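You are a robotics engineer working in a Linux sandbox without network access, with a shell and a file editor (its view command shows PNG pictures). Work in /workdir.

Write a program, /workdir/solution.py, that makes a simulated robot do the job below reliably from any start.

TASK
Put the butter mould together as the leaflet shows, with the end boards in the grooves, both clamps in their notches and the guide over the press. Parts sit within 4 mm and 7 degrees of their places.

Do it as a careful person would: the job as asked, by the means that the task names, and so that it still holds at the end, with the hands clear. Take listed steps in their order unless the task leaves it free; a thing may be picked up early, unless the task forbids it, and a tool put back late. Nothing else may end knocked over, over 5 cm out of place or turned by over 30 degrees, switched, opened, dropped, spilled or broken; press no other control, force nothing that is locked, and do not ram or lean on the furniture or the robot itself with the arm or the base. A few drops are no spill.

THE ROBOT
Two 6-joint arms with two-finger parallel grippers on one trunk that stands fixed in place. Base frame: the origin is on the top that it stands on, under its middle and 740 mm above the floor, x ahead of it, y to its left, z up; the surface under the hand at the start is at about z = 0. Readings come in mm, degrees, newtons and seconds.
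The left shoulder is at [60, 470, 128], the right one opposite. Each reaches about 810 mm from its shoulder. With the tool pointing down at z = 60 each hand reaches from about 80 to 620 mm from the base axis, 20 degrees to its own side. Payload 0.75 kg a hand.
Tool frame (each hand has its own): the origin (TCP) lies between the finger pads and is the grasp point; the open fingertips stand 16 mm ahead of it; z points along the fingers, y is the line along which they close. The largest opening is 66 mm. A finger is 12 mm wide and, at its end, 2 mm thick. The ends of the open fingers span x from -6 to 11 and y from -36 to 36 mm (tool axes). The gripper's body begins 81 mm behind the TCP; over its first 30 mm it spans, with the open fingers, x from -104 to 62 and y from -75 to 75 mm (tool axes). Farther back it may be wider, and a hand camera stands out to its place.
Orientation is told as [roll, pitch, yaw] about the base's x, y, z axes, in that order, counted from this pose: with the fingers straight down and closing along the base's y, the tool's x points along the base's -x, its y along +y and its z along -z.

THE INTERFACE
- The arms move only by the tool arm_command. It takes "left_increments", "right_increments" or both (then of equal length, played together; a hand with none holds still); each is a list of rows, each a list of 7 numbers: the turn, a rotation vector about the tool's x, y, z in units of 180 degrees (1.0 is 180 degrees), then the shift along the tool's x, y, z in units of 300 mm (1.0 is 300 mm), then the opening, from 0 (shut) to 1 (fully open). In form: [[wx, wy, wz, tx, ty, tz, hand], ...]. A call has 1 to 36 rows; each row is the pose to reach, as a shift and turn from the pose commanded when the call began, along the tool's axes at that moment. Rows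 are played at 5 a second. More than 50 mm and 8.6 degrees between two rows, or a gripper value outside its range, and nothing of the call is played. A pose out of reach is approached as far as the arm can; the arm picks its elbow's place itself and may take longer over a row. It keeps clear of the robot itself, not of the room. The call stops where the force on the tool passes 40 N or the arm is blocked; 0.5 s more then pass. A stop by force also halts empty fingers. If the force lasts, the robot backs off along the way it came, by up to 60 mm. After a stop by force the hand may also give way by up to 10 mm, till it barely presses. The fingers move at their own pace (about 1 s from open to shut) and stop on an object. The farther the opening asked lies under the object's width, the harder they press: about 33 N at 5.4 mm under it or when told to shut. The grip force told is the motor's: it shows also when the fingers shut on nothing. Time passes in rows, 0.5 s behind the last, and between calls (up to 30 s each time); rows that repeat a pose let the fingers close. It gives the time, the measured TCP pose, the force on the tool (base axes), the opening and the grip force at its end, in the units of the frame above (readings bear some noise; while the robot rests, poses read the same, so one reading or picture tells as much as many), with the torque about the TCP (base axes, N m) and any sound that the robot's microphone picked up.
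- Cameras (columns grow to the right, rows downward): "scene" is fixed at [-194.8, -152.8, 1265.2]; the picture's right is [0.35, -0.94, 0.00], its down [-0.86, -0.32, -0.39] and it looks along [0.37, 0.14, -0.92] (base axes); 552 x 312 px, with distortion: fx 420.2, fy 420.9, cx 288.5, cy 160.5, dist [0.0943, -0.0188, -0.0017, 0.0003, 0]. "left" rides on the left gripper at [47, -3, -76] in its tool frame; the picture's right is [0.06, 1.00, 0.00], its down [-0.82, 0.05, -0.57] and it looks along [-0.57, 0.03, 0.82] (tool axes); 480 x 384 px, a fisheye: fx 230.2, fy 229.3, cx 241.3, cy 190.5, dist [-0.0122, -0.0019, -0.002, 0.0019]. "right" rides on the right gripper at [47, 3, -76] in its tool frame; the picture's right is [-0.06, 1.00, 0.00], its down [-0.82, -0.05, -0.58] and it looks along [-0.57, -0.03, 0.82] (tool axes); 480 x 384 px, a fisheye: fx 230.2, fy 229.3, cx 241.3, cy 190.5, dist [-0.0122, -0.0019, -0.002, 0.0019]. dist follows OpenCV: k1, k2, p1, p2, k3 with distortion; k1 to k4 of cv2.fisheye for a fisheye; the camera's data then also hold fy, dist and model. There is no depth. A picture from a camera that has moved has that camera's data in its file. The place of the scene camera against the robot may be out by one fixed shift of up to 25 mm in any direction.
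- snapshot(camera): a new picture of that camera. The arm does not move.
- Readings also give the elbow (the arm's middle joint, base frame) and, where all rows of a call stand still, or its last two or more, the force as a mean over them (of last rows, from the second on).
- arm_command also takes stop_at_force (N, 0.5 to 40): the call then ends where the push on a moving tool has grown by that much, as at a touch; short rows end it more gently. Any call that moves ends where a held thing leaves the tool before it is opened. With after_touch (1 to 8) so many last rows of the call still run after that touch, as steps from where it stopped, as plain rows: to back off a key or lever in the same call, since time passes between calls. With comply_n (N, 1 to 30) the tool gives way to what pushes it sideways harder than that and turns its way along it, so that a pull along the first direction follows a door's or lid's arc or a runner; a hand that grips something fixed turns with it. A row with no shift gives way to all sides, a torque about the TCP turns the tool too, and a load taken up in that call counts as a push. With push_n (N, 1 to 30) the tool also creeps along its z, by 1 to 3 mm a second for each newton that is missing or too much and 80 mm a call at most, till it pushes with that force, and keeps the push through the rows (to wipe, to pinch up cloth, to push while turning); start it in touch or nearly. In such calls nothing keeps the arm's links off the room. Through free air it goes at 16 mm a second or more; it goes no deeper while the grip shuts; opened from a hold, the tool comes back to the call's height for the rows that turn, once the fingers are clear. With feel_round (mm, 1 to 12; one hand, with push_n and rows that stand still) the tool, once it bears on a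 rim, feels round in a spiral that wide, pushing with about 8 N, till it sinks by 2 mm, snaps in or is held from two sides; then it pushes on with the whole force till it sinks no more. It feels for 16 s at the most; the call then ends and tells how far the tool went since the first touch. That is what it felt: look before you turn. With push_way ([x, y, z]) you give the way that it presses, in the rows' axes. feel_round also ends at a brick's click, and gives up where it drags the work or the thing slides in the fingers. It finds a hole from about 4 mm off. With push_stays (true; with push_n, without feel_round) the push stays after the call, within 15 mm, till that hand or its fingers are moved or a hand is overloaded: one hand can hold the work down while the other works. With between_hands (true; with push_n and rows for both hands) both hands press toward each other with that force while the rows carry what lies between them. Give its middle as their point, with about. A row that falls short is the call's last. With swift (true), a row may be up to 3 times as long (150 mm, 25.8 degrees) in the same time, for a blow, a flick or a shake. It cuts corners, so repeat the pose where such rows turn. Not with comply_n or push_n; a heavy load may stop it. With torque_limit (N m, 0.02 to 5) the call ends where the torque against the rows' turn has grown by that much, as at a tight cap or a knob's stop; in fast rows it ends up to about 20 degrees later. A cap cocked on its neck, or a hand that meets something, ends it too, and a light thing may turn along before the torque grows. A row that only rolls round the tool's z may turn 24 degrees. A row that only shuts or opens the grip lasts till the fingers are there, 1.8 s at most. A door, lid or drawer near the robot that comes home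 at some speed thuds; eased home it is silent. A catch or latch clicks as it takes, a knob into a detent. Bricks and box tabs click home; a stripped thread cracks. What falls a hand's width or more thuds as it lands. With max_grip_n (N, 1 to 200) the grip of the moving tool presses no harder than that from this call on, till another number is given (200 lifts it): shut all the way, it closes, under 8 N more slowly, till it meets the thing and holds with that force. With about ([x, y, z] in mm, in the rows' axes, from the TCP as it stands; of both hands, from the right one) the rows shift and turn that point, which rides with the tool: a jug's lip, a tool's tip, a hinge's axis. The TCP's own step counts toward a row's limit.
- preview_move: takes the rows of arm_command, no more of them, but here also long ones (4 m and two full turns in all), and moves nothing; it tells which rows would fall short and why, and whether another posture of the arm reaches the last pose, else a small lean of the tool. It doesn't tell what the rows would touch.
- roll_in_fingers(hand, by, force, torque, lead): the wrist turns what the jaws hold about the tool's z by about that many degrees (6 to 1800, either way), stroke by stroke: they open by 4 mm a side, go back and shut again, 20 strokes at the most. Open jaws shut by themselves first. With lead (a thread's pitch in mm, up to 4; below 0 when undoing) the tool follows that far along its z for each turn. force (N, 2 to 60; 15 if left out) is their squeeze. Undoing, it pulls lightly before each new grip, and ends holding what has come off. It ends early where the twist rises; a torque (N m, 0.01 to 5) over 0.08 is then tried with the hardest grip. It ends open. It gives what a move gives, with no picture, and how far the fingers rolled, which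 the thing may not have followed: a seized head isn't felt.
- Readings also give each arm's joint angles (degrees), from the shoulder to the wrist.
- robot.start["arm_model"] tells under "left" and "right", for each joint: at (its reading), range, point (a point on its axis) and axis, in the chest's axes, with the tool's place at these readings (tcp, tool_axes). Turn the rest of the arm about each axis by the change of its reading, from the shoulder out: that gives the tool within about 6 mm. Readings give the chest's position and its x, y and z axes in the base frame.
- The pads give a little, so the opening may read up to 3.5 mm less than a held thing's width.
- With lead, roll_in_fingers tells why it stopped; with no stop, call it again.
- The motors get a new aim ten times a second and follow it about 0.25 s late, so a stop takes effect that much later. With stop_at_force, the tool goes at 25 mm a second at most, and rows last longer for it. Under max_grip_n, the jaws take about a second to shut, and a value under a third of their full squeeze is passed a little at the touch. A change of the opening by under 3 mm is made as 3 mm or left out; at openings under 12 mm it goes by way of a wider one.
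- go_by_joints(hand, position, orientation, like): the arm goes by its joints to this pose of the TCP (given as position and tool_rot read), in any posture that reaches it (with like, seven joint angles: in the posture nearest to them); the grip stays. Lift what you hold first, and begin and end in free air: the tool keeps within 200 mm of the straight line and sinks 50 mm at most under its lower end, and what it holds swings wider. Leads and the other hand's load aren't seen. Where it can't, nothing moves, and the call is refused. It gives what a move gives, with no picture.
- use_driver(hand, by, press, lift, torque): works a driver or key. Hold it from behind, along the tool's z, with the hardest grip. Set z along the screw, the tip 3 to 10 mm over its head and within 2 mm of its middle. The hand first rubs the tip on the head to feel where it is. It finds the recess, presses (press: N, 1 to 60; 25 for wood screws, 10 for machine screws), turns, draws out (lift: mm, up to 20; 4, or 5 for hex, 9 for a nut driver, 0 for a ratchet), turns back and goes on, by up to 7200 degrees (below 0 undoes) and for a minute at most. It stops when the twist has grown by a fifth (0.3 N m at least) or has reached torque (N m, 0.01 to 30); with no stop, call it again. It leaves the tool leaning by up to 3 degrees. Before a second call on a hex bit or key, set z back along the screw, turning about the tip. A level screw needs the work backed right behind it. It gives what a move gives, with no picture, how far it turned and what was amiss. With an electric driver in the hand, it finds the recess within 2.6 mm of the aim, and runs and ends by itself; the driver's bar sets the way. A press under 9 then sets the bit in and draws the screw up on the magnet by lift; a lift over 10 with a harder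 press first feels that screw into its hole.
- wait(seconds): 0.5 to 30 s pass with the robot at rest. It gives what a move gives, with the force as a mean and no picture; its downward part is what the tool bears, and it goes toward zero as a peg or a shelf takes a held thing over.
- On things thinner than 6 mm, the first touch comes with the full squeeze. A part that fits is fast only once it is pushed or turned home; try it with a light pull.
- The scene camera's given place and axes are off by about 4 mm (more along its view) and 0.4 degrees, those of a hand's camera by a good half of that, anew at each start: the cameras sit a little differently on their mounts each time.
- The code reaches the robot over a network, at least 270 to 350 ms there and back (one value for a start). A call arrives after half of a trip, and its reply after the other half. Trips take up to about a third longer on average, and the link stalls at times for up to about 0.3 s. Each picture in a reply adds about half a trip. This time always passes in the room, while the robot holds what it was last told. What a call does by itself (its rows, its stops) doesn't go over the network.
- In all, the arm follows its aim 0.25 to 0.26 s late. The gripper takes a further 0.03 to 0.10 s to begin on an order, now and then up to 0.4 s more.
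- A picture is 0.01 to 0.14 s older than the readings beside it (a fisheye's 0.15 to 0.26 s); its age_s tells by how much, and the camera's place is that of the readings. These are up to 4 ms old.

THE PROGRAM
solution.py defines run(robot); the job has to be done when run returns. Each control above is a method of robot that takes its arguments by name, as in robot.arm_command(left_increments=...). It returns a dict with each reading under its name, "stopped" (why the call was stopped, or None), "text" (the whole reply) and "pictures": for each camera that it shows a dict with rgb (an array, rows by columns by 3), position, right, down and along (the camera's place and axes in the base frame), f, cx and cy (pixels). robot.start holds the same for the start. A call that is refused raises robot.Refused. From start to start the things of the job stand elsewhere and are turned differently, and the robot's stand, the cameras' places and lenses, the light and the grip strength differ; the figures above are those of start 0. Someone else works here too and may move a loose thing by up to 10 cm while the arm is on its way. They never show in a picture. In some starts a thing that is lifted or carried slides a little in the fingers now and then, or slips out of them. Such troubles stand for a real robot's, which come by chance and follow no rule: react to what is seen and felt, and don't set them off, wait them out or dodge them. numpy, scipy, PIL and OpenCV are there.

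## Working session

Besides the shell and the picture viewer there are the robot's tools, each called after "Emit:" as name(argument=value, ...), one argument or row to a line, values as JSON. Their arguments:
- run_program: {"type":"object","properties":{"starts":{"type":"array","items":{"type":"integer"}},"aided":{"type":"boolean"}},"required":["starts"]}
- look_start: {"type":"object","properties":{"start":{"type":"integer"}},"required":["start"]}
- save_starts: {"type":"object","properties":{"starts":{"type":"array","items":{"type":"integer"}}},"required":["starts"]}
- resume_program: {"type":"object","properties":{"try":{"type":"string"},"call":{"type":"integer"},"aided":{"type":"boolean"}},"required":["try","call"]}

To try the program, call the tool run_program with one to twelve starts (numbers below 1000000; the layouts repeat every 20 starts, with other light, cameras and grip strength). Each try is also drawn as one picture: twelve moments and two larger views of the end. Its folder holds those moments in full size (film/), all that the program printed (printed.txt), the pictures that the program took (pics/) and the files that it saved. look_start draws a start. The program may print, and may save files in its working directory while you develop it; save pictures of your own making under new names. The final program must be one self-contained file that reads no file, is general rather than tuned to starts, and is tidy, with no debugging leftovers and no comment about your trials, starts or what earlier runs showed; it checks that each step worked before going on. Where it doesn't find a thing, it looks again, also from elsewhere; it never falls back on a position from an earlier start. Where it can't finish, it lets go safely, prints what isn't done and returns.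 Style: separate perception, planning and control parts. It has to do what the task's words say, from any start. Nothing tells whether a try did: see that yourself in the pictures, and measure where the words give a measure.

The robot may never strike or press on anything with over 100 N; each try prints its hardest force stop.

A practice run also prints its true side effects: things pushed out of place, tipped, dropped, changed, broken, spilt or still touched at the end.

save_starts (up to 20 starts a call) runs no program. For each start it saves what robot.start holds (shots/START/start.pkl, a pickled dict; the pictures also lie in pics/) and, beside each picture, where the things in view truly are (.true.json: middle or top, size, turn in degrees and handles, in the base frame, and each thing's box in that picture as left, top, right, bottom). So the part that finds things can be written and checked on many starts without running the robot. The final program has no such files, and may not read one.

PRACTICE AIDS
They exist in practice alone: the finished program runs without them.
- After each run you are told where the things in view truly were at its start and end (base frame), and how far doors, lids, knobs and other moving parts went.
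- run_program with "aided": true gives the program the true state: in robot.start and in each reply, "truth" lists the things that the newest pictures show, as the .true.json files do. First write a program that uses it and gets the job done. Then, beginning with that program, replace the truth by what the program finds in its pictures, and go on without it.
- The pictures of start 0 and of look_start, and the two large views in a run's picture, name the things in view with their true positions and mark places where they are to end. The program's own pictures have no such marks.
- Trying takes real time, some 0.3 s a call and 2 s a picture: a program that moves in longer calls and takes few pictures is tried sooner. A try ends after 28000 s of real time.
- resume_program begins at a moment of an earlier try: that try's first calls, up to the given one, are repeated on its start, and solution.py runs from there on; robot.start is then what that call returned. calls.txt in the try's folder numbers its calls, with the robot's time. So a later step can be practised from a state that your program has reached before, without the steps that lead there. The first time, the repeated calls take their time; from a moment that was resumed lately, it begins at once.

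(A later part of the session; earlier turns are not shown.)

```bash
cd /workdir; cat src/p7_plan.py
```

```text
# ======================================================================================
# Planning: where the parts belong, how to take them, and where the base should stand
# ======================================================================================

@dataclass(frozen=True)
class Handling:
    """How a kind of part is pinched and put in."""

    width: float                                   # between the fingers
    tips: float                                    # height of the fingertips in the part's frame
    angles: tuple                                  # turns about z of the closing line, from the y axis
    gates: tuple                                   # heights over its seat at which it has to fit into something
    play: tuple                                    # how exactly it has to arrive there, along and across
    last: float = 2.5                              # the height from which it slides home by its own weight
    release: float = 11.0                          # by so much the fingers open to let it go
    offsets: tuple = (0.0,)                        # places of the pinch along the part
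    edge: tuple = ()                               # a lower edge that goes through the last gate first,
    tilt: float = 0.0                              # with the part tilted by so much


HANDLING = {"side": Handling(14.0, 42.0, (0, 180), (9.0,), (1.4, 0.9), release=24.0, edge=(90, 0, 0), tilt=3.5),
            "end": Handling(10.0, 36.0, (0, 180), (65.0,), (1.0, 0.7), 11.0, 20.0, (0.0, -7.0, 7.0, -13.0, 13.0)),
            "clamp": Handling(14.0, 29.0, (0, 180), (28.0, 8.0), (1.2, 0.9), 1.0, edge=(0, 7, CLAMP_LEG), tilt=15.0),
            "press": Handling(28.0, 76.0, tuple(range(0, 360, 15)), (65.0,), (0.9, 0.9), release=16.0),
            "guide": Handling(48.0, 15.0, (*range(-45, 46, 15), *range(135, 226, 15)), (35.0, 12.0), (1.0, 1.0))}

# Pinches for a part that has fallen over: the point between the fingers, the axis they close along, the width there.
# A side is too high for the fingers, so it is taken by the lug between a notch and its end.
ODD_PINCHES = {"side": [((x, 0, z), 0, 5.5) for x in (-87.25, 87.25) for z in (70, 72, 74, 76, 78)],
               "end": [((x, 0, 33), 2, 65.0) for x in (-27, -20, -13, 13, 20, 27)]
               + [((x, 0, z), 1, 10.0) for x in (-27, 27) for z in (14, 24)],
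               "clamp": [((x, 0, 29), axis, width)
                         for x in (-36, -28, 28, 36) for axis, width in ((1, 14.0), (2, 18.0))],
               "press": [((0, 0, 45), axis, 19.0) for axis in (0, 1)]
               + [((x, y, 6), 2, 12.0) for x in (-44, 0, 44) for y in (-24, 0, 24) if x or y],
               "guide": [((x, 0, 20), axis, width) for x in (-37, 37) for axis, width in ((1, 22.0), (2, 16.0))]}
HOVER = 18.0                                       # the height over a gate from which the seat is looked at
LIFT = 32.0                                        # the height at which a taken part is looked at


def seat_frame(belief, seat, seated):
    """Where a part belongs, going by where the parts that take it truly stand."""
    base, frame = belief["base"].frame, SEATS[seat]
    if kind_of(seat) == "side":
        return base @ shift(y=0.2 * np.sign(frame[1, 3])) @ frame

    def top(other, x=0.0):
        body = belief[seated[other]]
        return apply(inverse(base) @ body.frame, (x, 0, body.shape.high[2]))

    near, far = top("side -y", frame[0, 3]), top("side +y", -frame[0, 3])
    middle, yaw = (near + far) / 2, math.degrees(math.atan2(near[0] - far[0], far[1] - near[1]))
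    if seat == "press":
        middle[0], yaw = (top("end -x")[0] + top("end +x")[0]) / 2, yaw / 2
    if seat == "guide":
        knob = top("press")
        middle, yaw = np.clip(middle * (0, 1, 0), knob - 0.9, knob + 0.9), 0.0
    return base @ shift(middle[0], middle[1], frame[2, 3]) @ turn("z", yaw) @ pose(rotation=frame[:3, :3])


def pinch(tips, angle, tilt):
    """The tool's pose with its fingertips at a point, turned about z and tilted about the closing line."""
    return pose(tips) @ turn("z", angle) @ turn("y", tilt) @ DOWN @ shift(z=-FINGERTIP)


def aslant(tool):
    """The shift that raises a tool by 1 mm and keeps between its fingers what is there."""
    closing = tool[:3, 1]
    return (np.array([0.0, 0.0, 1.0]) - closing[2] * closing) / (1.0 - closing[2] ** 2)


def pole_clearance(points):
    return (np.hypot(points[:, 0], points[:, 1]) - np.where(points[:, 2] < 85, 50, 32)).min()


def leaflet_clearance(belief, points):
    """The leaflet leans back behind the mat, and behind every part that lies there."""
    mat = inverse(belief["mat"].frame)
    foot = max(LEAFLET_X - 18.0, *(apply(mat, body.middle)[0] + 45.0 for body in belief.others()))
    return (foot + 0.6 * points[:, 2] - apply(mat, points)[:, 0]).min()


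def clearance(belief, points, *ignored):
    """The least distance of points from the things, the table, the robot's pole and the leaflet."""
    gaps = [body.shape.gap(apply(inverse(body.frame), points)) for body in belief.others(*ignored)]
    return min(gaps + [points[:, 2].min(), pole_clearance(points), leaflet_clearance(belief, points)])


def rack_clearance(belief, points):
    return RACKS.gap(apply(inverse(belief["mat"].frame), points * (1, 1, 0) + (0, 0, MAT_TOP + 6)))


def hand_clearance(belief, tool, opening, *ignored):
    """The room round the fingers; the palm has to keep farther off."""
    fingers = clearance(belief, apply(tool, np.vstack(finger_points(opening))), *ignored)
    return min(fingers, clearance(belief, apply(tool, PALM.skin)) - 8.0)


def hands_apart(giving, taking):
    """The room between two hands on the same part, while the taking one comes in."""
    points = np.vstack([*finger_points(taking.opening), PALM.skin])
    points = np.vstack([apply(inverse(giving.hold) @ taking.hold @ shift(z=-back), points) for back in (0, 12, 30)])
    fingers = min(FINGER.gap(points * (1, side, 1) - (0, giving.width / 2, 0)) for side in (1, -1))
    return min(fingers, PALM.gap(points) - 8.0)


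def strain(arm, tools):
    """What it costs an arm to take these poses; infinite if it can't."""
    joints = [arm.mount.joints(tool) for tool in tools]
    least = min(map(slack, joints))
    return np.inf if least < 4.0 else 40.0 / (least - 2.0) + 0.01 * max(abs(q[5]) for q in joints)


@dataclass(frozen=True)
class Grasp:
    arm: Arm
    hold: np.ndarray                               # the tool's pose in the part's frame
    width: float
    opening: float


@dataclass(frozen=True)
class Plan:
    """How a part is lifted; and, if it is to be put in, by which grasp, in which seat and which way round."""

    lifting: Grasp
    putting: Grasp = None
    seat: str = None
    half: np.ndarray = None
    offer: np.ndarray = None                       # the part's frame when it is handed over
    goal: np.ndarray = None                        # for what is shifted along the mat: its new frame


def fitting_opening(belief, name, hold, width):
    """The widest opening with which the fingers can come down round a part; None if there is none."""
    body, openings = belief[name], [min(width + room, FULL_OPENING) for room in (40, 24, 16, 11)]
    tools = [pose(up * aslant(body.frame @ hold)) @ body.frame @ hold for up in (0, 14, 28)]

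    def room(tool, opening):
        own = body.shape.gap(apply(inverse(body.frame) @ tool, np.vstack(finger_points(opening))))
        return min(hand_clearance(belief, tool, opening, name), own + 0.5)

    gaps = [min(room(tool, opening) for tool in tools) for opening in openings]
    best = int(np.argmax(np.minimum(gaps, 5.0)))
    return openings[best] if gaps[best] > 0.4 else None


def holds(kind):
    """The pinches of a standing part, each with what it costs."""
    handling = HANDLING[kind]
    for angle, tilt, offset in itertools.product(handling.angles, range(-42, 43, 6), handling.offsets):
        hold = pinch((offset, 0, handling.tips + 4 * abs(math.sin(math.radians(tilt)))), angle, tilt)
        cost = (tilt / 12) ** 2 + abs(wrap(angle, 180)) / 45 + abs(offset) / 12
        if kind == "end":                          # its lean shows only if the camera sees its narrow face
            cost += max(0.0, SHAPES[kind].high[0] + 20 - abs(apply(hold, LENS)[0])) / 4
        yield hold, cost


def odd_holds(body):
    """The pinches of a part in any pose that come from above, each with its width and what it costs."""
    angles = np.radians(range(0, 360, 15))
    for (point, axis, width), sign, angle in itertools.product(ODD_PINCHES[body.kind], (1, -1), angles):
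        closing, first, second = np.roll(np.eye(3), -axis, 0)
        fingers = math.cos(angle) * first + math.sin(angle) * second
        site = pose(point, np.column_stack([np.cross(sign * closing, fingers), sign * closing, fingers]))
        slant = lean(body.frame @ site @ DOWN)
        for depth in (6.0, 4.0, 2.0) if slant < 52 else ():
            hold = site @ shift(z=depth - FINGERTIP)
            if body.shape.gap(apply(hold, np.vstack(finger_points(width + 3.0)))) > 0.3:
                cost = (slant / 20) ** 2 - depth / 2
                if body.kind == "side":            # as much of the lug as possible should be between the fingers
                    cost += apply(hold, (3.75, 0, FINGERTIP - 4))[2] / 2
                if width > 60:                     # the finger that comes down last should meet the bevelled foot
                    cost += abs(point[0]) / 7 - sign
                yield hold, width, cost


def lifting_strain(arm, body, hold):
    tool = body.frame @ hold
    if lean(tool @ DOWN) > 56:
        return np.inf
    return strain(arm, [tool, pose((LIFT + 15) * aslant(tool)) @ tool]) / 2


def placings(arm, kind, hold, goals):
    """How an arm could bring a part that it holds so to the goals: (cost, seat, half turn, tool's pose there)."""
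    for (seat, frame), half in itertools.product(goals.items(), half_turns(kind)):
        cost = strain(arm, [frame @ shift(z=up) @ half @ hold for up in (0, HANDLING[kind].gates[0] + HOVER)])
        if cost < np.inf:
            yield cost, seat, half, frame @ half @ hold


def cheapest(options, count=None):
    """The options that are possible, without their costs, the cheapest first."""
    return [option[1:] for option in sorted(options, key=lambda option: option[0])[:count] if option[0] < np.inf]


def plan_direct(belief, arms, name, goals):
    """The easiest way for one hand to take a part and put it at one of the goals; None if there is none."""
    body, handling, options = belief[name], HANDLING[kind_of(name)], []
    for arm, (hold, cost) in itertools.product(arms, holds(body.kind)):
        cost += lifting_strain(arm, body, hold)
        if cost < np.inf:
            options += [(cost + more, arm, hold, *rest) for more, *rest in placings(arm, body.kind, hold, goals)]
    for arm, hold, seat, half, tool in cheapest(options, 150):
        if hand_clearance(belief, tool, handling.width + handling.release, name) > 0.0:
            opening = fitting_opening(belief, name, hold, handling.width)
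            if opening:
                grasp = Grasp(arm, hold, handling.width, opening)
                return Plan(grasp, grasp, seat, half)
    return None


def liftings(belief, arms, name, pinches):
    """The grasps with which a part can be lifted, the easiest first. The pinches are (hold, width, cost)."""
    options = [(cost + lifting_strain(arm, belief[name], hold), arm, hold, width)
               for (hold, width, cost), arm in itertools.product(pinches, arms)]
    for arm, hold, width in cheapest(options, 250):
        opening = fitting_opening(belief, name, hold, width)
        if opening:
            yield Grasp(arm, hold, width, opening)


def plan_lifting(belief, arms, name):
    """The easiest way to lift a part; None if there is none."""
    kind = kind_of(name)
    for pinches in (((hold, HANDLING[kind].width, cost) for hold, cost in holds(kind)), odd_holds(belief[name])):
        for grasp in liftings(belief, arms, name, pinches):
            return Plan(grasp)
    return None


def crosswise(first, second):
    """Whether two holds point ways that let the two hands meet."""
    return -0.6 < first[:3, 2] @ second[:3, 2] < 0.45


def plan_offer(giving, taking):
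    """The best frame for a part while one hand takes it from the other, each leaning to its own side; or None."""
    if not crosswise(giving.hold, taking.hold) or hands_apart(giving, taking) < 4.0:
        return None
    first, second = giving.hold[:3, 2], taking.hold[:3, 2]
    across, up = unit(first - second) * SIDES[giving.arm.side], -unit(first + second)
    centred = inverse(pose((giving.hold + taking.hold)[:3, 3] / 2, np.column_stack([np.cross(across, up), across, up])))
    offers = [shift(x, 0, 225) @ turn("z", yaw) @ turn("y", pitch) @ centred
              for x in (280, 340) for yaw in (0, -25, 25) for pitch in (0, -20)]
    costs = [sum(strain(grasp.arm, [offer @ grasp.hold @ shift(z=-back) for back in (0, 70)])
                 for grasp in (giving, taking)) for offer in offers]
    return offers[int(np.argmin(costs))] if min(costs) < 14.0 else None


def plan_handover(belief, arms, name, goals):
    """How one hand lifts a fallen part and the other takes it over to put it in; None if there is no way."""
    kind, handling, takers = kind_of(name), HANDLING[kind_of(name)], {}
    for arm in arms:
        options = [(cost + more, hold, *rest)
                   for hold, cost in holds(kind) for more, *rest in placings(arm, kind, hold, goals)]
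        takers[arm] = [(Grasp(arm, hold, handling.width, min(handling.width + 28.0, FULL_OPENING)), seat, half)
                       for hold, seat, half, tool in cheapest(options, 160)
                       if hand_clearance(belief, tool, handling.width + handling.release, name) > 0.0]
    givers = [arm for arm in arms if any(takers[other] for other in arms if other is not arm)]
    pinches = [each for each in odd_holds(belief[name])
               if any(crosswise(each[0], taker[0].hold) for arm in arms for taker in takers[arm])]
    for giving in itertools.islice(liftings(belief, givers, name, pinches), 40):
        for taking, seat, half in (taker for arm in arms if arm is not giving.arm for taker in takers[arm]):
            offer = plan_offer(giving, taking)
            if offer is not None:
                return Plan(giving, taking, seat, half, offer)
    return None


def plan_straightening(arms, upright):
    """The easiest pinch of a side that should stand in this frame."""
    options = [(cost + strain(arm, [shift(z=up) @ upright @ hold for up in (0, 55)]), arm, hold)
               for arm, (hold, cost) in itertools.product(arms, holds("side"))]
    _, arm, hold = min(options, key=lambda option: option[0])
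    return Grasp(arm, hold, HANDLING["side"].width, FULL_OPENING)


def free_place(belief, arm, name, hold, keep_clear=()):
    """The nearest roomy place, on the mat or else beside it, where an arm can set down what it holds; or None."""
    body, mat = belief[name], belief["mat"].frame
    rests = [rest @ half for rest in resting_poses(body.kind) for half in half_turns(body.kind)]
    rest = min(rests, key=lambda rest: lean(rest @ hold @ DOWN) + lean(rest) / 3)
    taken = [Body("base", frame) for frame in (belief["base"].frame, *keep_clear)]

    def suits(frame, floor, margin):
        beyond = (np.abs(apply(inverse(mat) @ frame, body.shape.corners)[:, :2]) - MAT_HALF).max(1)
        if beyond.max() > -5.0 if floor else beyond.min() < margin:
            return False
        points = apply(frame, body.shape.skin) * (1, 1, 0) + (0, 0, MAT_TOP + 8)
        return (min(other.shape.gap(apply(inverse(other.frame), points), 60.0) for other in taken) >= 1.5 * margin
                and clearance(belief, points + (0, 0, 12), name, "mat") >= margin
                and rack_clearance(belief, points) >= margin
                and strain(arm, [shift(z=up) @ frame @ hold for up in (0, 50)]) < 6.0
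                and hand_clearance(belief, frame @ hold, arm.width + 24, name, "mat") >= margin / 2)

    for floor, ys in ((MAT_TOP, range(-250, 251, 20)), (0.0, (-370, -330, 330, 370))):
        places = [mat @ shift(x, y, floor) @ turn("z", yaw) @ rest
                  for x in range(-130, 131, 20) for y in ys for yaw in range(0, 360, 30)]
        places.sort(key=lambda frame: np.dot(distance(body.frame, frame), (1.0, 0.6)))
        for margin, frame in itertools.product((30.0, 20.0, 10.0), places):
            if suits(frame, floor, margin):
                return frame
    return None


def slope(body):
    """For a board: the angle between its faces and the table; zero when it lies flat."""
    return math.degrees(math.acos(min(abs(body.frame[2, 1]), 1.0)))


def plan_slide(belief, arms, name):
    """The shortest push of two fingertips that brings a lying board to where it can be lifted; or None."""
    body, mat = belief[name], inverse(belief["mat"].frame)
    start, skin, up = body.frame, apply(body.frame, body.shape.skin), body.frame[:3, 1] * np.sign(body.frame[2, 1])
    flat = nudged(start, np.append(np.zeros(3), math.radians(slope(body)) * unit(np.cross(up, (0, 0, 1)))), body.middle)
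    least = min(clearance(belief, skin, name), 0.0) - 2.0
    for margin, length, angle in itertools.product((24.0, 12.0, 4.0), (30, 55, 80, 110, 140), range(0, 360, 10)):
        way = apply(turn("z", angle), (length, 0, 0))
        points = (apply(flat, body.shape.skin) + way) * (1, 1, 0) + (0, 0, MAT_TOP + 8)
        beyond = (np.abs(apply(mat, points)[:, :2]) - MAT_HALF).max(1)
        if ((beyond.max() > -3.0 and beyond.min() < margin)
                or min(clearance(belief, points + (0, 0, 12), name, "mat"), rack_clearance(belief, points)) < margin
                or min(clearance(belief, skin + share * way, name) for share in np.linspace(0.1, 1, 10)) < least):
            continue
        goal = pose(way + (0, 0, MAT_TOP * (beyond.max() < 0) + body.shape.high[1] - body.middle[2])) @ flat
        grasp, body.frame = pushing_grasp(belief, arms, name, way), goal
        liftable = grasp and plan_lifting(belief, arms, name)
        body.frame = start
        if liftable:
            return Plan(grasp, goal=goal)
    return None


def pushing_grasp(belief, arms, name, way):
    """The easiest way to set two fingertips behind a lying board, with room to push it along; None if there is none."""
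    body, angle, opening, options = belief[name], math.degrees(math.atan2(way[1], way[0])), 34.0, []
    lane = pose(body.middle * (1, 1, 0)) @ turn("z", angle)
    points = apply(inverse(lane) @ body.frame, body.shape.skin)
    points = points[np.abs(points[:, 1]) < opening / 2 + 5]
    rear = points[points[:, 0] < points[:, 0].min() + 8.0]
    for arm, half, tilt, depth in itertools.product(arms, (0, 180), (0, -15, 15), (8.0, 6.0, 4.0)):
        tool = lane @ pinch((rear[:, 0].min() - 15.0, 0, rear[:, 2].max() - depth), half, tilt)
        tools = [pose(share * way) @ tool for share in np.linspace(0, 1.3, 7)] + [shift(z=40) @ tool]
        options.append((strain(arm, tools) + abs(tilt) / 10 - depth, arm, tools))
    for arm, tools in cheapest(options):
        if min(hand_clearance(belief, tool, opening, name) for tool in tools) > 1.5:
            return Grasp(arm, inverse(body.frame) @ tools[0], 0.0, opening)
    return None


def workable(belief, arms, base, seats, tilts):
    """Whether the base would stand firm there, with every seat in reach of the arm on its parts' side."""
    loads = apply(inverse(belief["mat"].frame) @ base, [(x, y, 0) for x in (-68, 68) for y in (-44, 44)])
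    if (np.abs(loads[:, :2]) > MAT_HALF).any():
        return False

    def suits(arm, handling, tool):
        elbow = arm.mount.joints(shift(z=handling.gates[0] + HOVER) @ tool)[2]
        return elbow > 31 and slack(arm.mount.joints(tool)) > 6 and pole_clearance(apply(tool, PALM.corners)) > 38

    for seat in seats:
        handling, arm = HANDLING[kind_of(seat)], arms["left" if kind_of(seat) in ("side", "press") else "right"]
        angles = (0, 180) if len(handling.angles) == 2 else (0, -45, 45, 180, 135, 225)
        if not any(suits(arm, handling, base @ SEATS[seat] @ pinch((0, 0, handling.tips), angle, tilt))
                   for angle in angles for tilt in tilts):
            return False
    return True


def plan_base_move(belief, arms, ignored=()):
    """The nearest workable place that the base can be moved to by its rim, and how; None if there is none."""
    start = belief["base"].frame
    level = shift(start[0, 3], start[1, 3], MAT_TOP) @ turn("z", heading(start))
    moves = itertools.product(range(-144, 145, 12), range(-144, 145, 12), range(-90, 91, 10))
    moves = sorted(moves, key=lambda move: math.hypot(move[0], move[1], 1.2 * move[2]))
    skin = SHAPES["base"].skin
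    skin = skin[(np.abs(skin[:, :2]) > (104, 64)).any(1) & (skin[:, 2] > 8)]

    def room(frame):
        points = apply(frame, skin)
        return min(clearance(belief, points, "base", "mat", *ignored), rack_clearance(belief, points))

    for tilts, margin in (((0, -10, 10), 14.0), ((0, -20, 20), 6.0), ((0, -20, 20, -32, 32), 3.0)):
        for x, y, yaw in moves:
            goal = shift(x, y) @ level @ turn("z", yaw)
            if not (workable(belief, arms, shift(x=-6) @ goal, (), tilts)
                    and workable(belief, arms, goal, SEATS, tilts)):
                continue
            if room(goal) < margin or min(map(room, between(level, goal, 8))) < min(4.0, room(level) - 0.5):
                continue
            grasp = rim_grasp(belief, arms, [start] + between(level, goal, 3), ignored)
            if grasp:
                return Plan(grasp, goal=goal)
    return None


def rim_grasp(belief, arms, frames, ignored):
    """The easiest pinch of the base's rim, one finger in a slot, that can follow it through the frames."""
    options = []
    for arm, y, x, angle, tilt in itertools.product(arms.values(), (-59, 59), (0, -30, 30), (0, 180), (0, -12, 12)):
        hold = pinch((x, y, SLOT_FLOOR + 2.0 + abs(tilt) / 12), angle, tilt)
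        tools = [frame @ hold for frame in frames]
        rolls = [arm.mount.joints(tool)[5] for tool in tools]
        if np.ptp(rolls) < 150:
            cost = strain(arm, tools + [shift(z=50) @ tools[0], shift(z=50) @ tools[-1]])
            options.append((cost + (tilt / 8) ** 2 + abs(x) / 20 + tools[0][0, 3] / 20, arm, hold, tools))
    for arm, hold, tools in cheapest(options):
        if all(hand_clearance(belief, tool, 30.0, "base", "mat", *ignored) > 6.0 for tool in tools):
            return Grasp(arm, hold, 18.0, 30.0)
    return None


def plan_clearing(belief, arms):
    """A loose part that keeps the base from a workable place, with the frames that the base would pass."""
    loose = [name for name in belief.bodies if kind_of(name) in ("clamp", "press", "guide")]
    plan = plan_base_move(belief, arms, loose)
    if plan is None or not loose:
        return None
    way = between(belief["base"].frame, plan.goal, 4)
    return min(loose, key=lambda name: min(SHAPES["base"].gap(apply(inverse(frame) @ belief[name].frame,
                                                                     belief[name].shape.skin)) for frame in way)), way


def viewpoint(arms, spot, range_):
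    """An arm and a tool pose from which the hand's camera looks at a spot; None if there is none."""
    options = []
    for arm, tilt, yaw in itertools.product(arms, range(0, -41, -10), (0, -30, 30)):
        away = spot - shoulder(arm.side)
        tool = pinch((0, 0, 0), math.degrees(math.atan2(away[1], away[0])) + yaw, tilt)
        tool = pose(spot - apply(tool, LENS + range_ * np.array([-0.2, 0.0, 1.0]))) @ tool
        if tool[2, 3] > 140:
            cost = strain(arm, [tool]) + (tilt / 20) ** 2 + abs(yaw) / 30 + np.linalg.norm(away) / 100
            options.append((cost, arm, tool))
    return next(iter(cheapest(options)), None)
```

```bash
cd /workdir; cat src/p8_hands.py
```

```text
# ======================================================================================
# Control: handling the things, with a look at every step
# ======================================================================================

class Hands:
    """Both arms, guided by their cameras."""

    def __init__(self, robot):
        mounts = {}
        for side in SIDES:
            camera = Camera(side, robot.start["pictures"][side])
            mounts[side] = HandMount(side, find_lens(camera, inverse(read_pose(robot.start, side)) @ camera.told))
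        self.belief = Belief({"scene": FixedMount(), **mounts})
        self.eyes = Eyes(robot, self.belief)
        self.arms = {side: Arm(robot, side, mounts[side]) for side in SIDES}
        self.camera = None                         # the picture that a hand has just taken
        self.gripped = {}                          # for each hand: its opening when it last shut on a thing

    def held_by(self, arm):
        return self.belief.held.get(arm.side, [None])[0]

    def carried(self, arm):
        """The pose of what an arm holds, in its tool's frame."""
        return arm.mount.lens @ self.belief.held[arm.side][1]

    # ---- getting about

    def go(self, arm, goal):
        """Take an arm to a tool pose, with the other arm out of the way."""
        for other in self.arms.values():
            if other is not arm:
                self.park(other)
        self.cross(arm, goal)

    def cross(self, arm, goal):
        """Take an arm to a tool pose, passing over everything."""
        name, below = self.held_by(arm), FINGERTIP + 4
        if name:
            points = apply(self.carried(arm), self.belief[name].shape.corners)
            below = max(-(points @ tool[2, :3]).min() for tool in (arm.tool, goal))
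        others = self.belief.others(*map(self.held_by, self.arms.values()))
        tops = [apply(body.frame, body.shape.corners)[:, 2].max() for body in others]
        near = np.linalg.norm((goal - arm.tool)[:2, 3]) < 20 and distance(arm.tool, goal)[1] < 12
        arm.travel(goal, 0.0 if near else min(max(tops + [115.0]), 215.0) + below + 22, 30.0 if name else 42.0)

    def park(self, arm):
        goal = pose(shoulder(arm.side) + (260, 20 * SIDES[arm.side], 110)) @ DOWN
        if distance(arm.tool, goal)[0] > 60:
            self.cross(arm, goal)

    # ---- looking

    def look(self, arm, wanted=None):
        """Take a picture with a hand; tells for each thing in view whether it is where it is believed."""
        self.camera = self.eyes.hand_picture(arm.side, arm.told, arm.width)
        return self.eyes.track(self.camera, wanted)

    def inspect(self, spot, range_, wanted=None, arms=None):
        """Look at a spot with an empty hand; None if no hand gets there."""
        view = viewpoint([arm for arm in arms or self.arms.values() if not self.held_by(arm)], spot, range_)
        if view is None:
            return None
        arm, tool = view
        arm.opening = FULL_OPENING
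        self.go(arm, tool)
        return self.look(arm, wanted)

    def overview(self):
        """A picture of the scene camera, with the arms out of its way."""
        for arm in self.arms.values():
            self.park(arm)
        self.camera = None
        return self.eyes.scene_picture({side: arm.joints for side, arm in self.arms.items()})

    def views_of_table(self, last=None):
        """Pictures to search for a thing, each with a point to search round: its last place first, then all round."""
        if last is not None and self.camera is not None:
            yield self.camera, last
        scene = self.overview()
        yield scene, None
        mat = self.belief["mat"].frame if "mat" in self.belief.bodies else shift(*MAT_AREA.mean(0))
        spots = [apply(mat, (x, y, 0)) for y in (-270, 270, 0) for x in (90, -90)]
        spots.sort(key=lambda spot: scene.sample(scene.project(spot)[None, None], scene.usable)[0, 0])
        for spot in ([] if last is None else [last]) + spots:
            if self.inspect(spot, 290.0) is not None:
                yield self.camera, None

    def confirm(self, name):
        """Look from near by at a thing that has been sighted; tells whether it is there."""
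        middle = self.belief[name].middle
        verdict = self.inspect(middle, 200.0, name)
        if verdict is None:
            return True
        if not self.eyes.make_sure(self.camera, name, verdict, sure=0.97):
            self.eyes.mistaken.append((name, middle))
            return False
        self.eyes.firm.add(name)
        return True

    def find_again(self, name):
        """Search for a thing till it is seen from near by."""
        belief, eyes = self.belief, self.eyes
        last = belief[name].middle if name in belief.bodies else eyes.stood.get(name)
        for camera, around in self.views_of_table(last):
            if eyes.find(camera, name, around) and self.confirm(name):
                return
        for along in (0.0, 90.0, -90.0) if name != "base" and "base" in belief.bodies else ():
            if self.inspect(apply(belief["base"].frame, (along, 0, 40)), 230.0) is not None:
                if eyes.find_on_mould(self.camera, name) and self.confirm(name):
                    return
        if len(eyes.group(name)) == 1 and name in belief.bodies:
            eyes.lose(name)
        raise Trouble(f"the {name} can't be found")

    # ---- taking

    def approach(self, name, planner):
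        """Bring a hand over a thing and see it there. Returns the plan, which is made anew if the thing has moved."""
        for _ in range(5):
            plan, believed = planner(), self.belief[name].frame
            if plan is None:
                raise Trouble(f"there is no way to take the {name}")
            arm = plan.lifting.arm
            arm.opening = FULL_OPENING
            self.go(arm, self.above(name, plan.lifting, 34.0))
            verdict = self.look(arm, name)
            if not self.eyes.make_sure(self.camera, name, verdict):
                self.find_again(name)
            elif max(distance(believed, self.belief[name].frame)) < (12.0 if lean(believed) < 15 else 5.0):
                return plan
        raise Trouble(f"the {name} can't be seen well enough")

    def above(self, name, grasp, gap=None):
        """The tool's pose for a grasp, or with the fingertips a gap over the thing."""
        body = self.belief[name]
        tool = body.frame @ grasp.hold
        if gap is None:
            return tool
        rise = apply(body.frame, body.shape.corners)[:, 2].max() + gap - apply(tool, (0, 0, FINGERTIP))[2]
        return grasp.arm.raised(pose(rise * aslant(tool) * (1, 1, 0)) @ tool, rise)

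    def take(self, name, grasp):
        """From over a thing: come down round it and shut the fingers on it."""
        arm, believed = grasp.arm, self.belief[name].frame
        arm.opening = grasp.opening
        arm.move(self.above(name, grasp, 12.0))
        if not self.look(arm, name).get(name) or max(distance(believed, self.belief[name].frame)) > 12.0:
            raise Trouble(f"the {name} is no longer under the hand")
        way = (self.above(name, grasp) - arm.tool)[:3, 3]
        if grasp.opening - grasp.width < 4.0:
            self.roll_on(arm, self.above(name, grasp))
        else:
            if np.linalg.norm(way - way[2] * aslant(arm.tool)) > 2.0:
                arm.move(self.above(name, grasp, 8.0))
            self.reach(arm, self.above(name, grasp))
        self.grip(name, grasp)

    def reach(self, arm, goal):
        """Move the open fingers exactly to a pose round a thing."""
        for _ in range(4):
            arm.move(goal, 6.0)
            miss = np.abs((inverse(goal) @ arm.tool)[:3, 3])
            if (miss < (2.5, 1.2, 1.5)).all() and distance(goal, arm.tool)[1] < 0.8:
                return
            if arm.load > Arm.BLOCKED:
                break
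        if miss.max() > 5.0:
            raise Trouble(f"the {arm.side} hand's fingers don't get round the part")

    def roll_on(self, arm, goal):
        """Get the fingers round a thing that only just fits: one goes down and draws it, then the other follows."""
        tip = shift(0, FULL_OPENING / 2, FINGERTIP)

        def rolled(outward, back, degrees):
            return goal @ shift(0, outward, -back) @ tip @ turn("x", degrees) @ inverse(tip)

        arm.move(rolled(4.0, 14.0, 11.0))
        self.reach(arm, rolled(4.0, 0.0, 11.0))
        for outward, degrees in ((-2.0, 11.0), (-3.5, 4.0), (-4.0, -1.0)):
            arm.move(rolled(outward, 0.0, degrees), 3.0, touching=True)
            if arm.tool[2, 3] > rolled(outward, 0.0, degrees)[2, 3] + 3.0 and arm.load > 4.5:
                raise Trouble(f"the {arm.side} hand's second finger doesn't get round the part")

    def grip(self, name, grasp):
        """Shut the fingers on the thing between them."""
        arm, tool = grasp.arm, grasp.arm.tool
        arm.set_opening(0.0)
        if not max(grasp.width - 5.0, 2.0) < arm.width < grasp.width + 2.5 or arm.width > FULL_OPENING - 0.5:
            raise Trouble(f"the fingers have shut to {arm.width:.0f} mm, not on the {name}")
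        self.eyes.grab(arm.side, name, tool, grasp.hold)
        self.gripped[arm.side] = arm.width

    def lift(self, name, plan):
        """Take a thing, see it hang in the fingers, and hand it over if the plan says so."""
        arm = plan.lifting.arm
        self.take(name, plan.lifting)
        arm.move(arm.raised(arm.tool, LIFT), 6.0)
        self.check_hold(arm)
        if plan.offer is not None:
            self.hand_over(name, plan.lifting, plan.offer, plan.putting)

    def still_holds(self, arm):
        return arm.width > max(self.gripped[arm.side] - 5.0, 0.4 * self.gripped[arm.side])

    def check_hold(self, arm, wanted=None):
        """Look how a thing hangs in the fingers, and where a wanted thing is."""
        if not self.still_holds(arm):
            raise Trouble(f"the {self.held_by(arm)} has slipped out")
        return self.look(arm, wanted)

    # ---- letting go

    def let_go(self, arm, room=11.0):
        """Open the fingers by so much and draw them up off whatever is between them."""
        arm.relax()
        if self.held_by(arm):
            self.eyes.release(arm.side, arm.tool)
        arm.set_opening(min(max(arm.width + room, arm.opening), FULL_OPENING))
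        arm.move(arm.raised(arm.tool, 48.0), 7.0)
        arm.opening = FULL_OPENING

    def put_down(self, arm, keep_clear=()):
        """Set what an arm holds down on a free place of the mat."""
        name = self.held_by(arm)
        self.belief[name].frame = arm.tool @ self.carried(arm)
        frame = free_place(self.belief, arm, name, inverse(self.carried(arm)), keep_clear)
        if frame is None:
            raise Trouble(f"there is no free place for the {name}")
        self.go(arm, arm.raised(frame @ inverse(self.carried(arm)), LIFT + 10))
        for height in (HOVER, 7.0):
            self.check_hold(arm)
            arm.move(shift(z=height) @ frame @ inverse(self.carried(arm)), 4.0)
        arm.move(shift(z=-3.0) @ frame @ inverse(self.carried(arm)), 2.0, touching=True)
        self.let_go(arm, min(HANDLING[kind_of(name)].release, 3 * arm.width))
        self.look(arm, name)

    def shift_base(self, plan):
        """From over the base: pinch its rim and carry it, just off the mat, to a new place."""
        arm, goal = plan.lifting.arm, plan.goal
        self.take("base", plan.lifting)
        start, hold = self.belief["base"].frame, inverse(self.carried(arm))
        level = shift(*start[:2, 3], MAT_TOP) @ turn("z", heading(start))
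        for frame in [level, level, *between(level, goal, int(np.dot(distance(level, goal), (1.0, 1.5)) / 40) + 1)]:
            tool = shift(z=14.0) @ frame @ hold
            arm.move(tool, 5.0, touching=frame is not level)
            if distance(arm.tool, tool)[0] > 18.0:
                break
        frame = arm.tool @ inverse(hold)
        level = shift(*frame[:2, 3], MAT_TOP) @ turn("z", heading(frame))
        arm.move(shift(z=-3.0) @ level @ hold, 3.0, touching=True)
        self.let_go(arm, 9.0)
        self.belief.put("base", level, spread((3.0, 3.0, 0.7), (0.5, 0.5, 3.0)))

    def slide(self, name, plan):
        """From over a lying board: set the fingertips down behind it, push it along, and see where it has got to."""
        arm, start, body = plan.lifting.arm, self.above(name, plan.lifting), self.belief[name]
        way = (apply(plan.goal, body.shape.middle) - body.middle) * (1, 1, 0)
        arm.opening = plan.lifting.opening
        arm.move(shift(z=20.0) @ start)
        self.reach(arm, start)
        for end in between(start, pose(way + 10.0 * unit(way)) @ start, int(np.linalg.norm(way) / 12) + 2):
            arm.move(end, 4.0)
            if distance(arm.tool, end)[0] > 8.0:
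                break
        arm.move(pose(-6.0 * unit(way)) @ arm.tool, 4.0)
        arm.move(arm.raised(arm.tool, 90.0))
        self.belief.put(name, plan.goal, spread(8.0, 10.0))
        self.eyes.firm.discard(name)
        self.look(arm)
        self.find_again(name)

    def straighten(self, name, grasp, upright):
        """Stand a leaning side up in its slot, by shutting the fingers round it."""
        arm, tool = grasp.arm, upright @ grasp.hold
        astride = pose(0.4 * (self.belief[name].middle - apply(upright, SHAPES["side"].middle)) * (1, 1, 0)) @ tool
        arm.opening = FULL_OPENING
        self.go(arm, arm.raised(astride, 55.0))
        arm.move(shift(z=10.0) @ astride, 5.0)
        arm.move(shift(z=10.0) @ tool, 2.0)
        arm.set_opening(grasp.width + 3.0)
        self.let_go(arm, HANDLING["side"].release)
        self.belief.attach(name, upright, "base", spread(0.8, (3.0, 0.3, 0.4), upright))

    def hand_over(self, name, giving, offer, taking):
        """Offer a held thing in a frame and take it with the other hand."""
        giver, taker = giving.arm, taking.arm
        self.go(giver, offer @ inverse(self.carried(giver)))
        self.check_hold(giver)
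        taker.opening = taking.opening
        self.cross(taker, self.belief[name].frame @ taking.hold @ shift(z=-70.0))
        self.look(taker)
        taker.move(self.belief[name].frame @ taking.hold @ shift(z=-30.0))
        self.check_hold(giver)
        self.look(taker)
        self.reach(taker, self.above(name, taking))
        self.grip(name, taking)
        del self.belief.held[giver.side]
        giver.set_opening(min(giving.opening, giving.width + 20.0))
        giver.move(giver.tool @ shift(z=-60.0))
        giver.opening = FULL_OPENING
        self.park(giver)
        self.belief.loosen([name], spread(2.0, 2.0))
        self.check_hold(taker)


class Insertion:
    """Lowers a held part into its seat, gate by gate; heights count from the seat.

    It is never pressed: where it comes to bear on something it is lifted, looked at and tried again.
    """

    TRIES = ((0, 0), (0, 0), (0, 1.1), (0, -1.1), (1.3, 0), (-1.3, 0), (0, 2.0), (0, -2.0))
    LEADS = (4.0, 6.0, 8.0)                        # so far the arm aims below the part at a gate
    BEARING = 6.5                                  # N, read when the part bears on something

    def __init__(self, hands, arm, place):
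        self.hands, self.arm, self.place = hands, arm, place    # place() gives the seat's frame
        self.name = hands.held_by(arm)
        self.handling, shape = HANDLING[kind_of(self.name)], hands.belief[self.name].shape
        self.feet = np.array([(x, y, 0) for x in (shape.low[0], shape.high[0]) for y in (shape.low[1], shape.high[1])])
        self.stance = np.eye(4)                    # how the part is meant to hang, in the seat's frame

    def tool(self, height, stance=None):
        stance = self.stance if stance is None else stance
        return self.place() @ shift(z=height) @ stance @ inverse(self.hands.carried(self.arm))

    def offsets(self):
        """How far the part's lower corners are from where they would be at height zero."""
        frame = inverse(self.place()) @ self.arm.tool @ self.hands.carried(self.arm)
        return apply(frame, self.feet) - apply(self.stance, self.feet)

    def height(self):
        return float(self.offsets()[:, 2].mean())

    def lined_up(self, factor=1.0):
        return (np.abs(self.offsets()[:, :2]).max(0) < factor * np.array(self.handling.play)).all()

    def look(self):
        """Whether the mould shows where it is believed to be."""
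        return self.hands.eyes.shows_mould(self.hands.check_hold(self.arm, "base"))

    def run(self):
        self.arrive()
        for gate in self.handling.gates:
            for miss in self.TRIES:
                passed = self.pass_gate(gate, shift(*miss))
                if passed and (gate > self.handling.gates[-1] or self.descend(self.handling.last)):
                    break
                self.arm.move(shift(z=gate + 12.0 - self.offsets()[:, 2].min()) @ self.arm.tool, 4.0)
                self.hands.eyes.disturb()
            else:
                raise Trouble(f"the {self.name} doesn't go in")

    def arrive(self):
        """Bring the part over its seat and see the mould under it."""
        for _ in range(3):
            self.hands.go(self.arm, self.arm.raised(self.tool(self.handling.gates[0] + HOVER), 8.0))
            if not (self.look() or self.look()):
                self.hands.find_again("base")
            elif np.abs(self.offsets()[:, :2]).max() < 20:
                return
        raise Trouble("the mould can't be seen well enough")

    def pass_gate(self, gate, miss):
        """Aim so far beside a gate and lower the part through it."""
        if self.handling.edge and gate == self.handling.gates[-1]:
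            passed = self.tilt_in(gate, miss)
        else:
            self.stance = miss
            self.line_up(gate)
            passed = self.sink(gate - 5.0)
        self.stance = np.eye(4)
        self.look()
        return passed and self.offsets()[:, 2].max() < gate - 2.0

    def tilt_in(self, gate, miss):
        """Dip one lower edge into the gap, draw it against the gap's wall, and lower the other edge."""
        tilt = self.handling.tilt

        def tilted(end, outward, degrees):
            edge = np.multiply(self.handling.edge, (end, end, 1))
            way = unit(edge * (1, 1, 0))
            return nudged(miss, np.concatenate([outward * way, math.radians(degrees) * np.cross((0, 0, 1), way)]), edge)

        def ease(end):
            return slack(self.arm.mount.joints(self.tool(gate + 10.0, tilted(end, -3.0, tilt))))

        end = max((-1, 1), key=ease)
        self.stance = tilted(end, -3.0, tilt)
        self.line_up(gate)
        if not self.sink(gate - 4.5) and self.height() > gate - 1.5:
            return False
        for outward, degrees in ((3.5, tilt), (2.0, 0.0)):
            self.stance = tilted(end, outward, degrees)
            self.arm.move(self.tool(gate - 6.5), 2.0 + tilt / 5, touching=True)
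            self.sink(gate - 5.0)
        return True

    def line_up(self, gate):
        """Hover exactly over a gate, coming down a little with every correction."""
        if self.height() > gate + 14.0 or not self.lined_up(3.0):
            self.arm.move(self.tool(gate + 11.0), 4.0)
        for _ in range(3):
            self.look()
            if self.height() < gate - 3.0 or (self.height() < gate + 10.0 and self.lined_up(1.3)):
                return
            for _ in range(4):
                height = self.height()
                lowest = min(max(height, gate + 3.0), gate + 4.5)
                self.arm.move(self.tool(np.clip(height - 1.5, lowest, gate + 8.5)), 3.0)
                if self.lined_up():
                    break

    def sink(self, height):
        """Lower the part to a height with little force; False if it comes to bear on something before."""
        for lead in self.LEADS:
            before = np.inf
            while height + 1.0 < self.height() < before - 0.6:
                before = self.height()
                self.arm.move(self.tool(max(before - lead, height + 1.5 - lead)), 2.0, touching=True)
            if self.height() <= height + 1.0 or self.arm.load > self.BEARING:
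                break
        return self.height() <= height + 1.0

    def descend(self, height):
        """Lower the part between what guides it, keeping it in the middle."""
        before = np.inf
        while height + 8.0 < self.height() < before - 2.0:
            before = self.height()
            self.arm.move(self.tool(max(before - 14.0, height + 5.0)), 4.0)
            self.look()
        return self.sink(height + 1.0)
```

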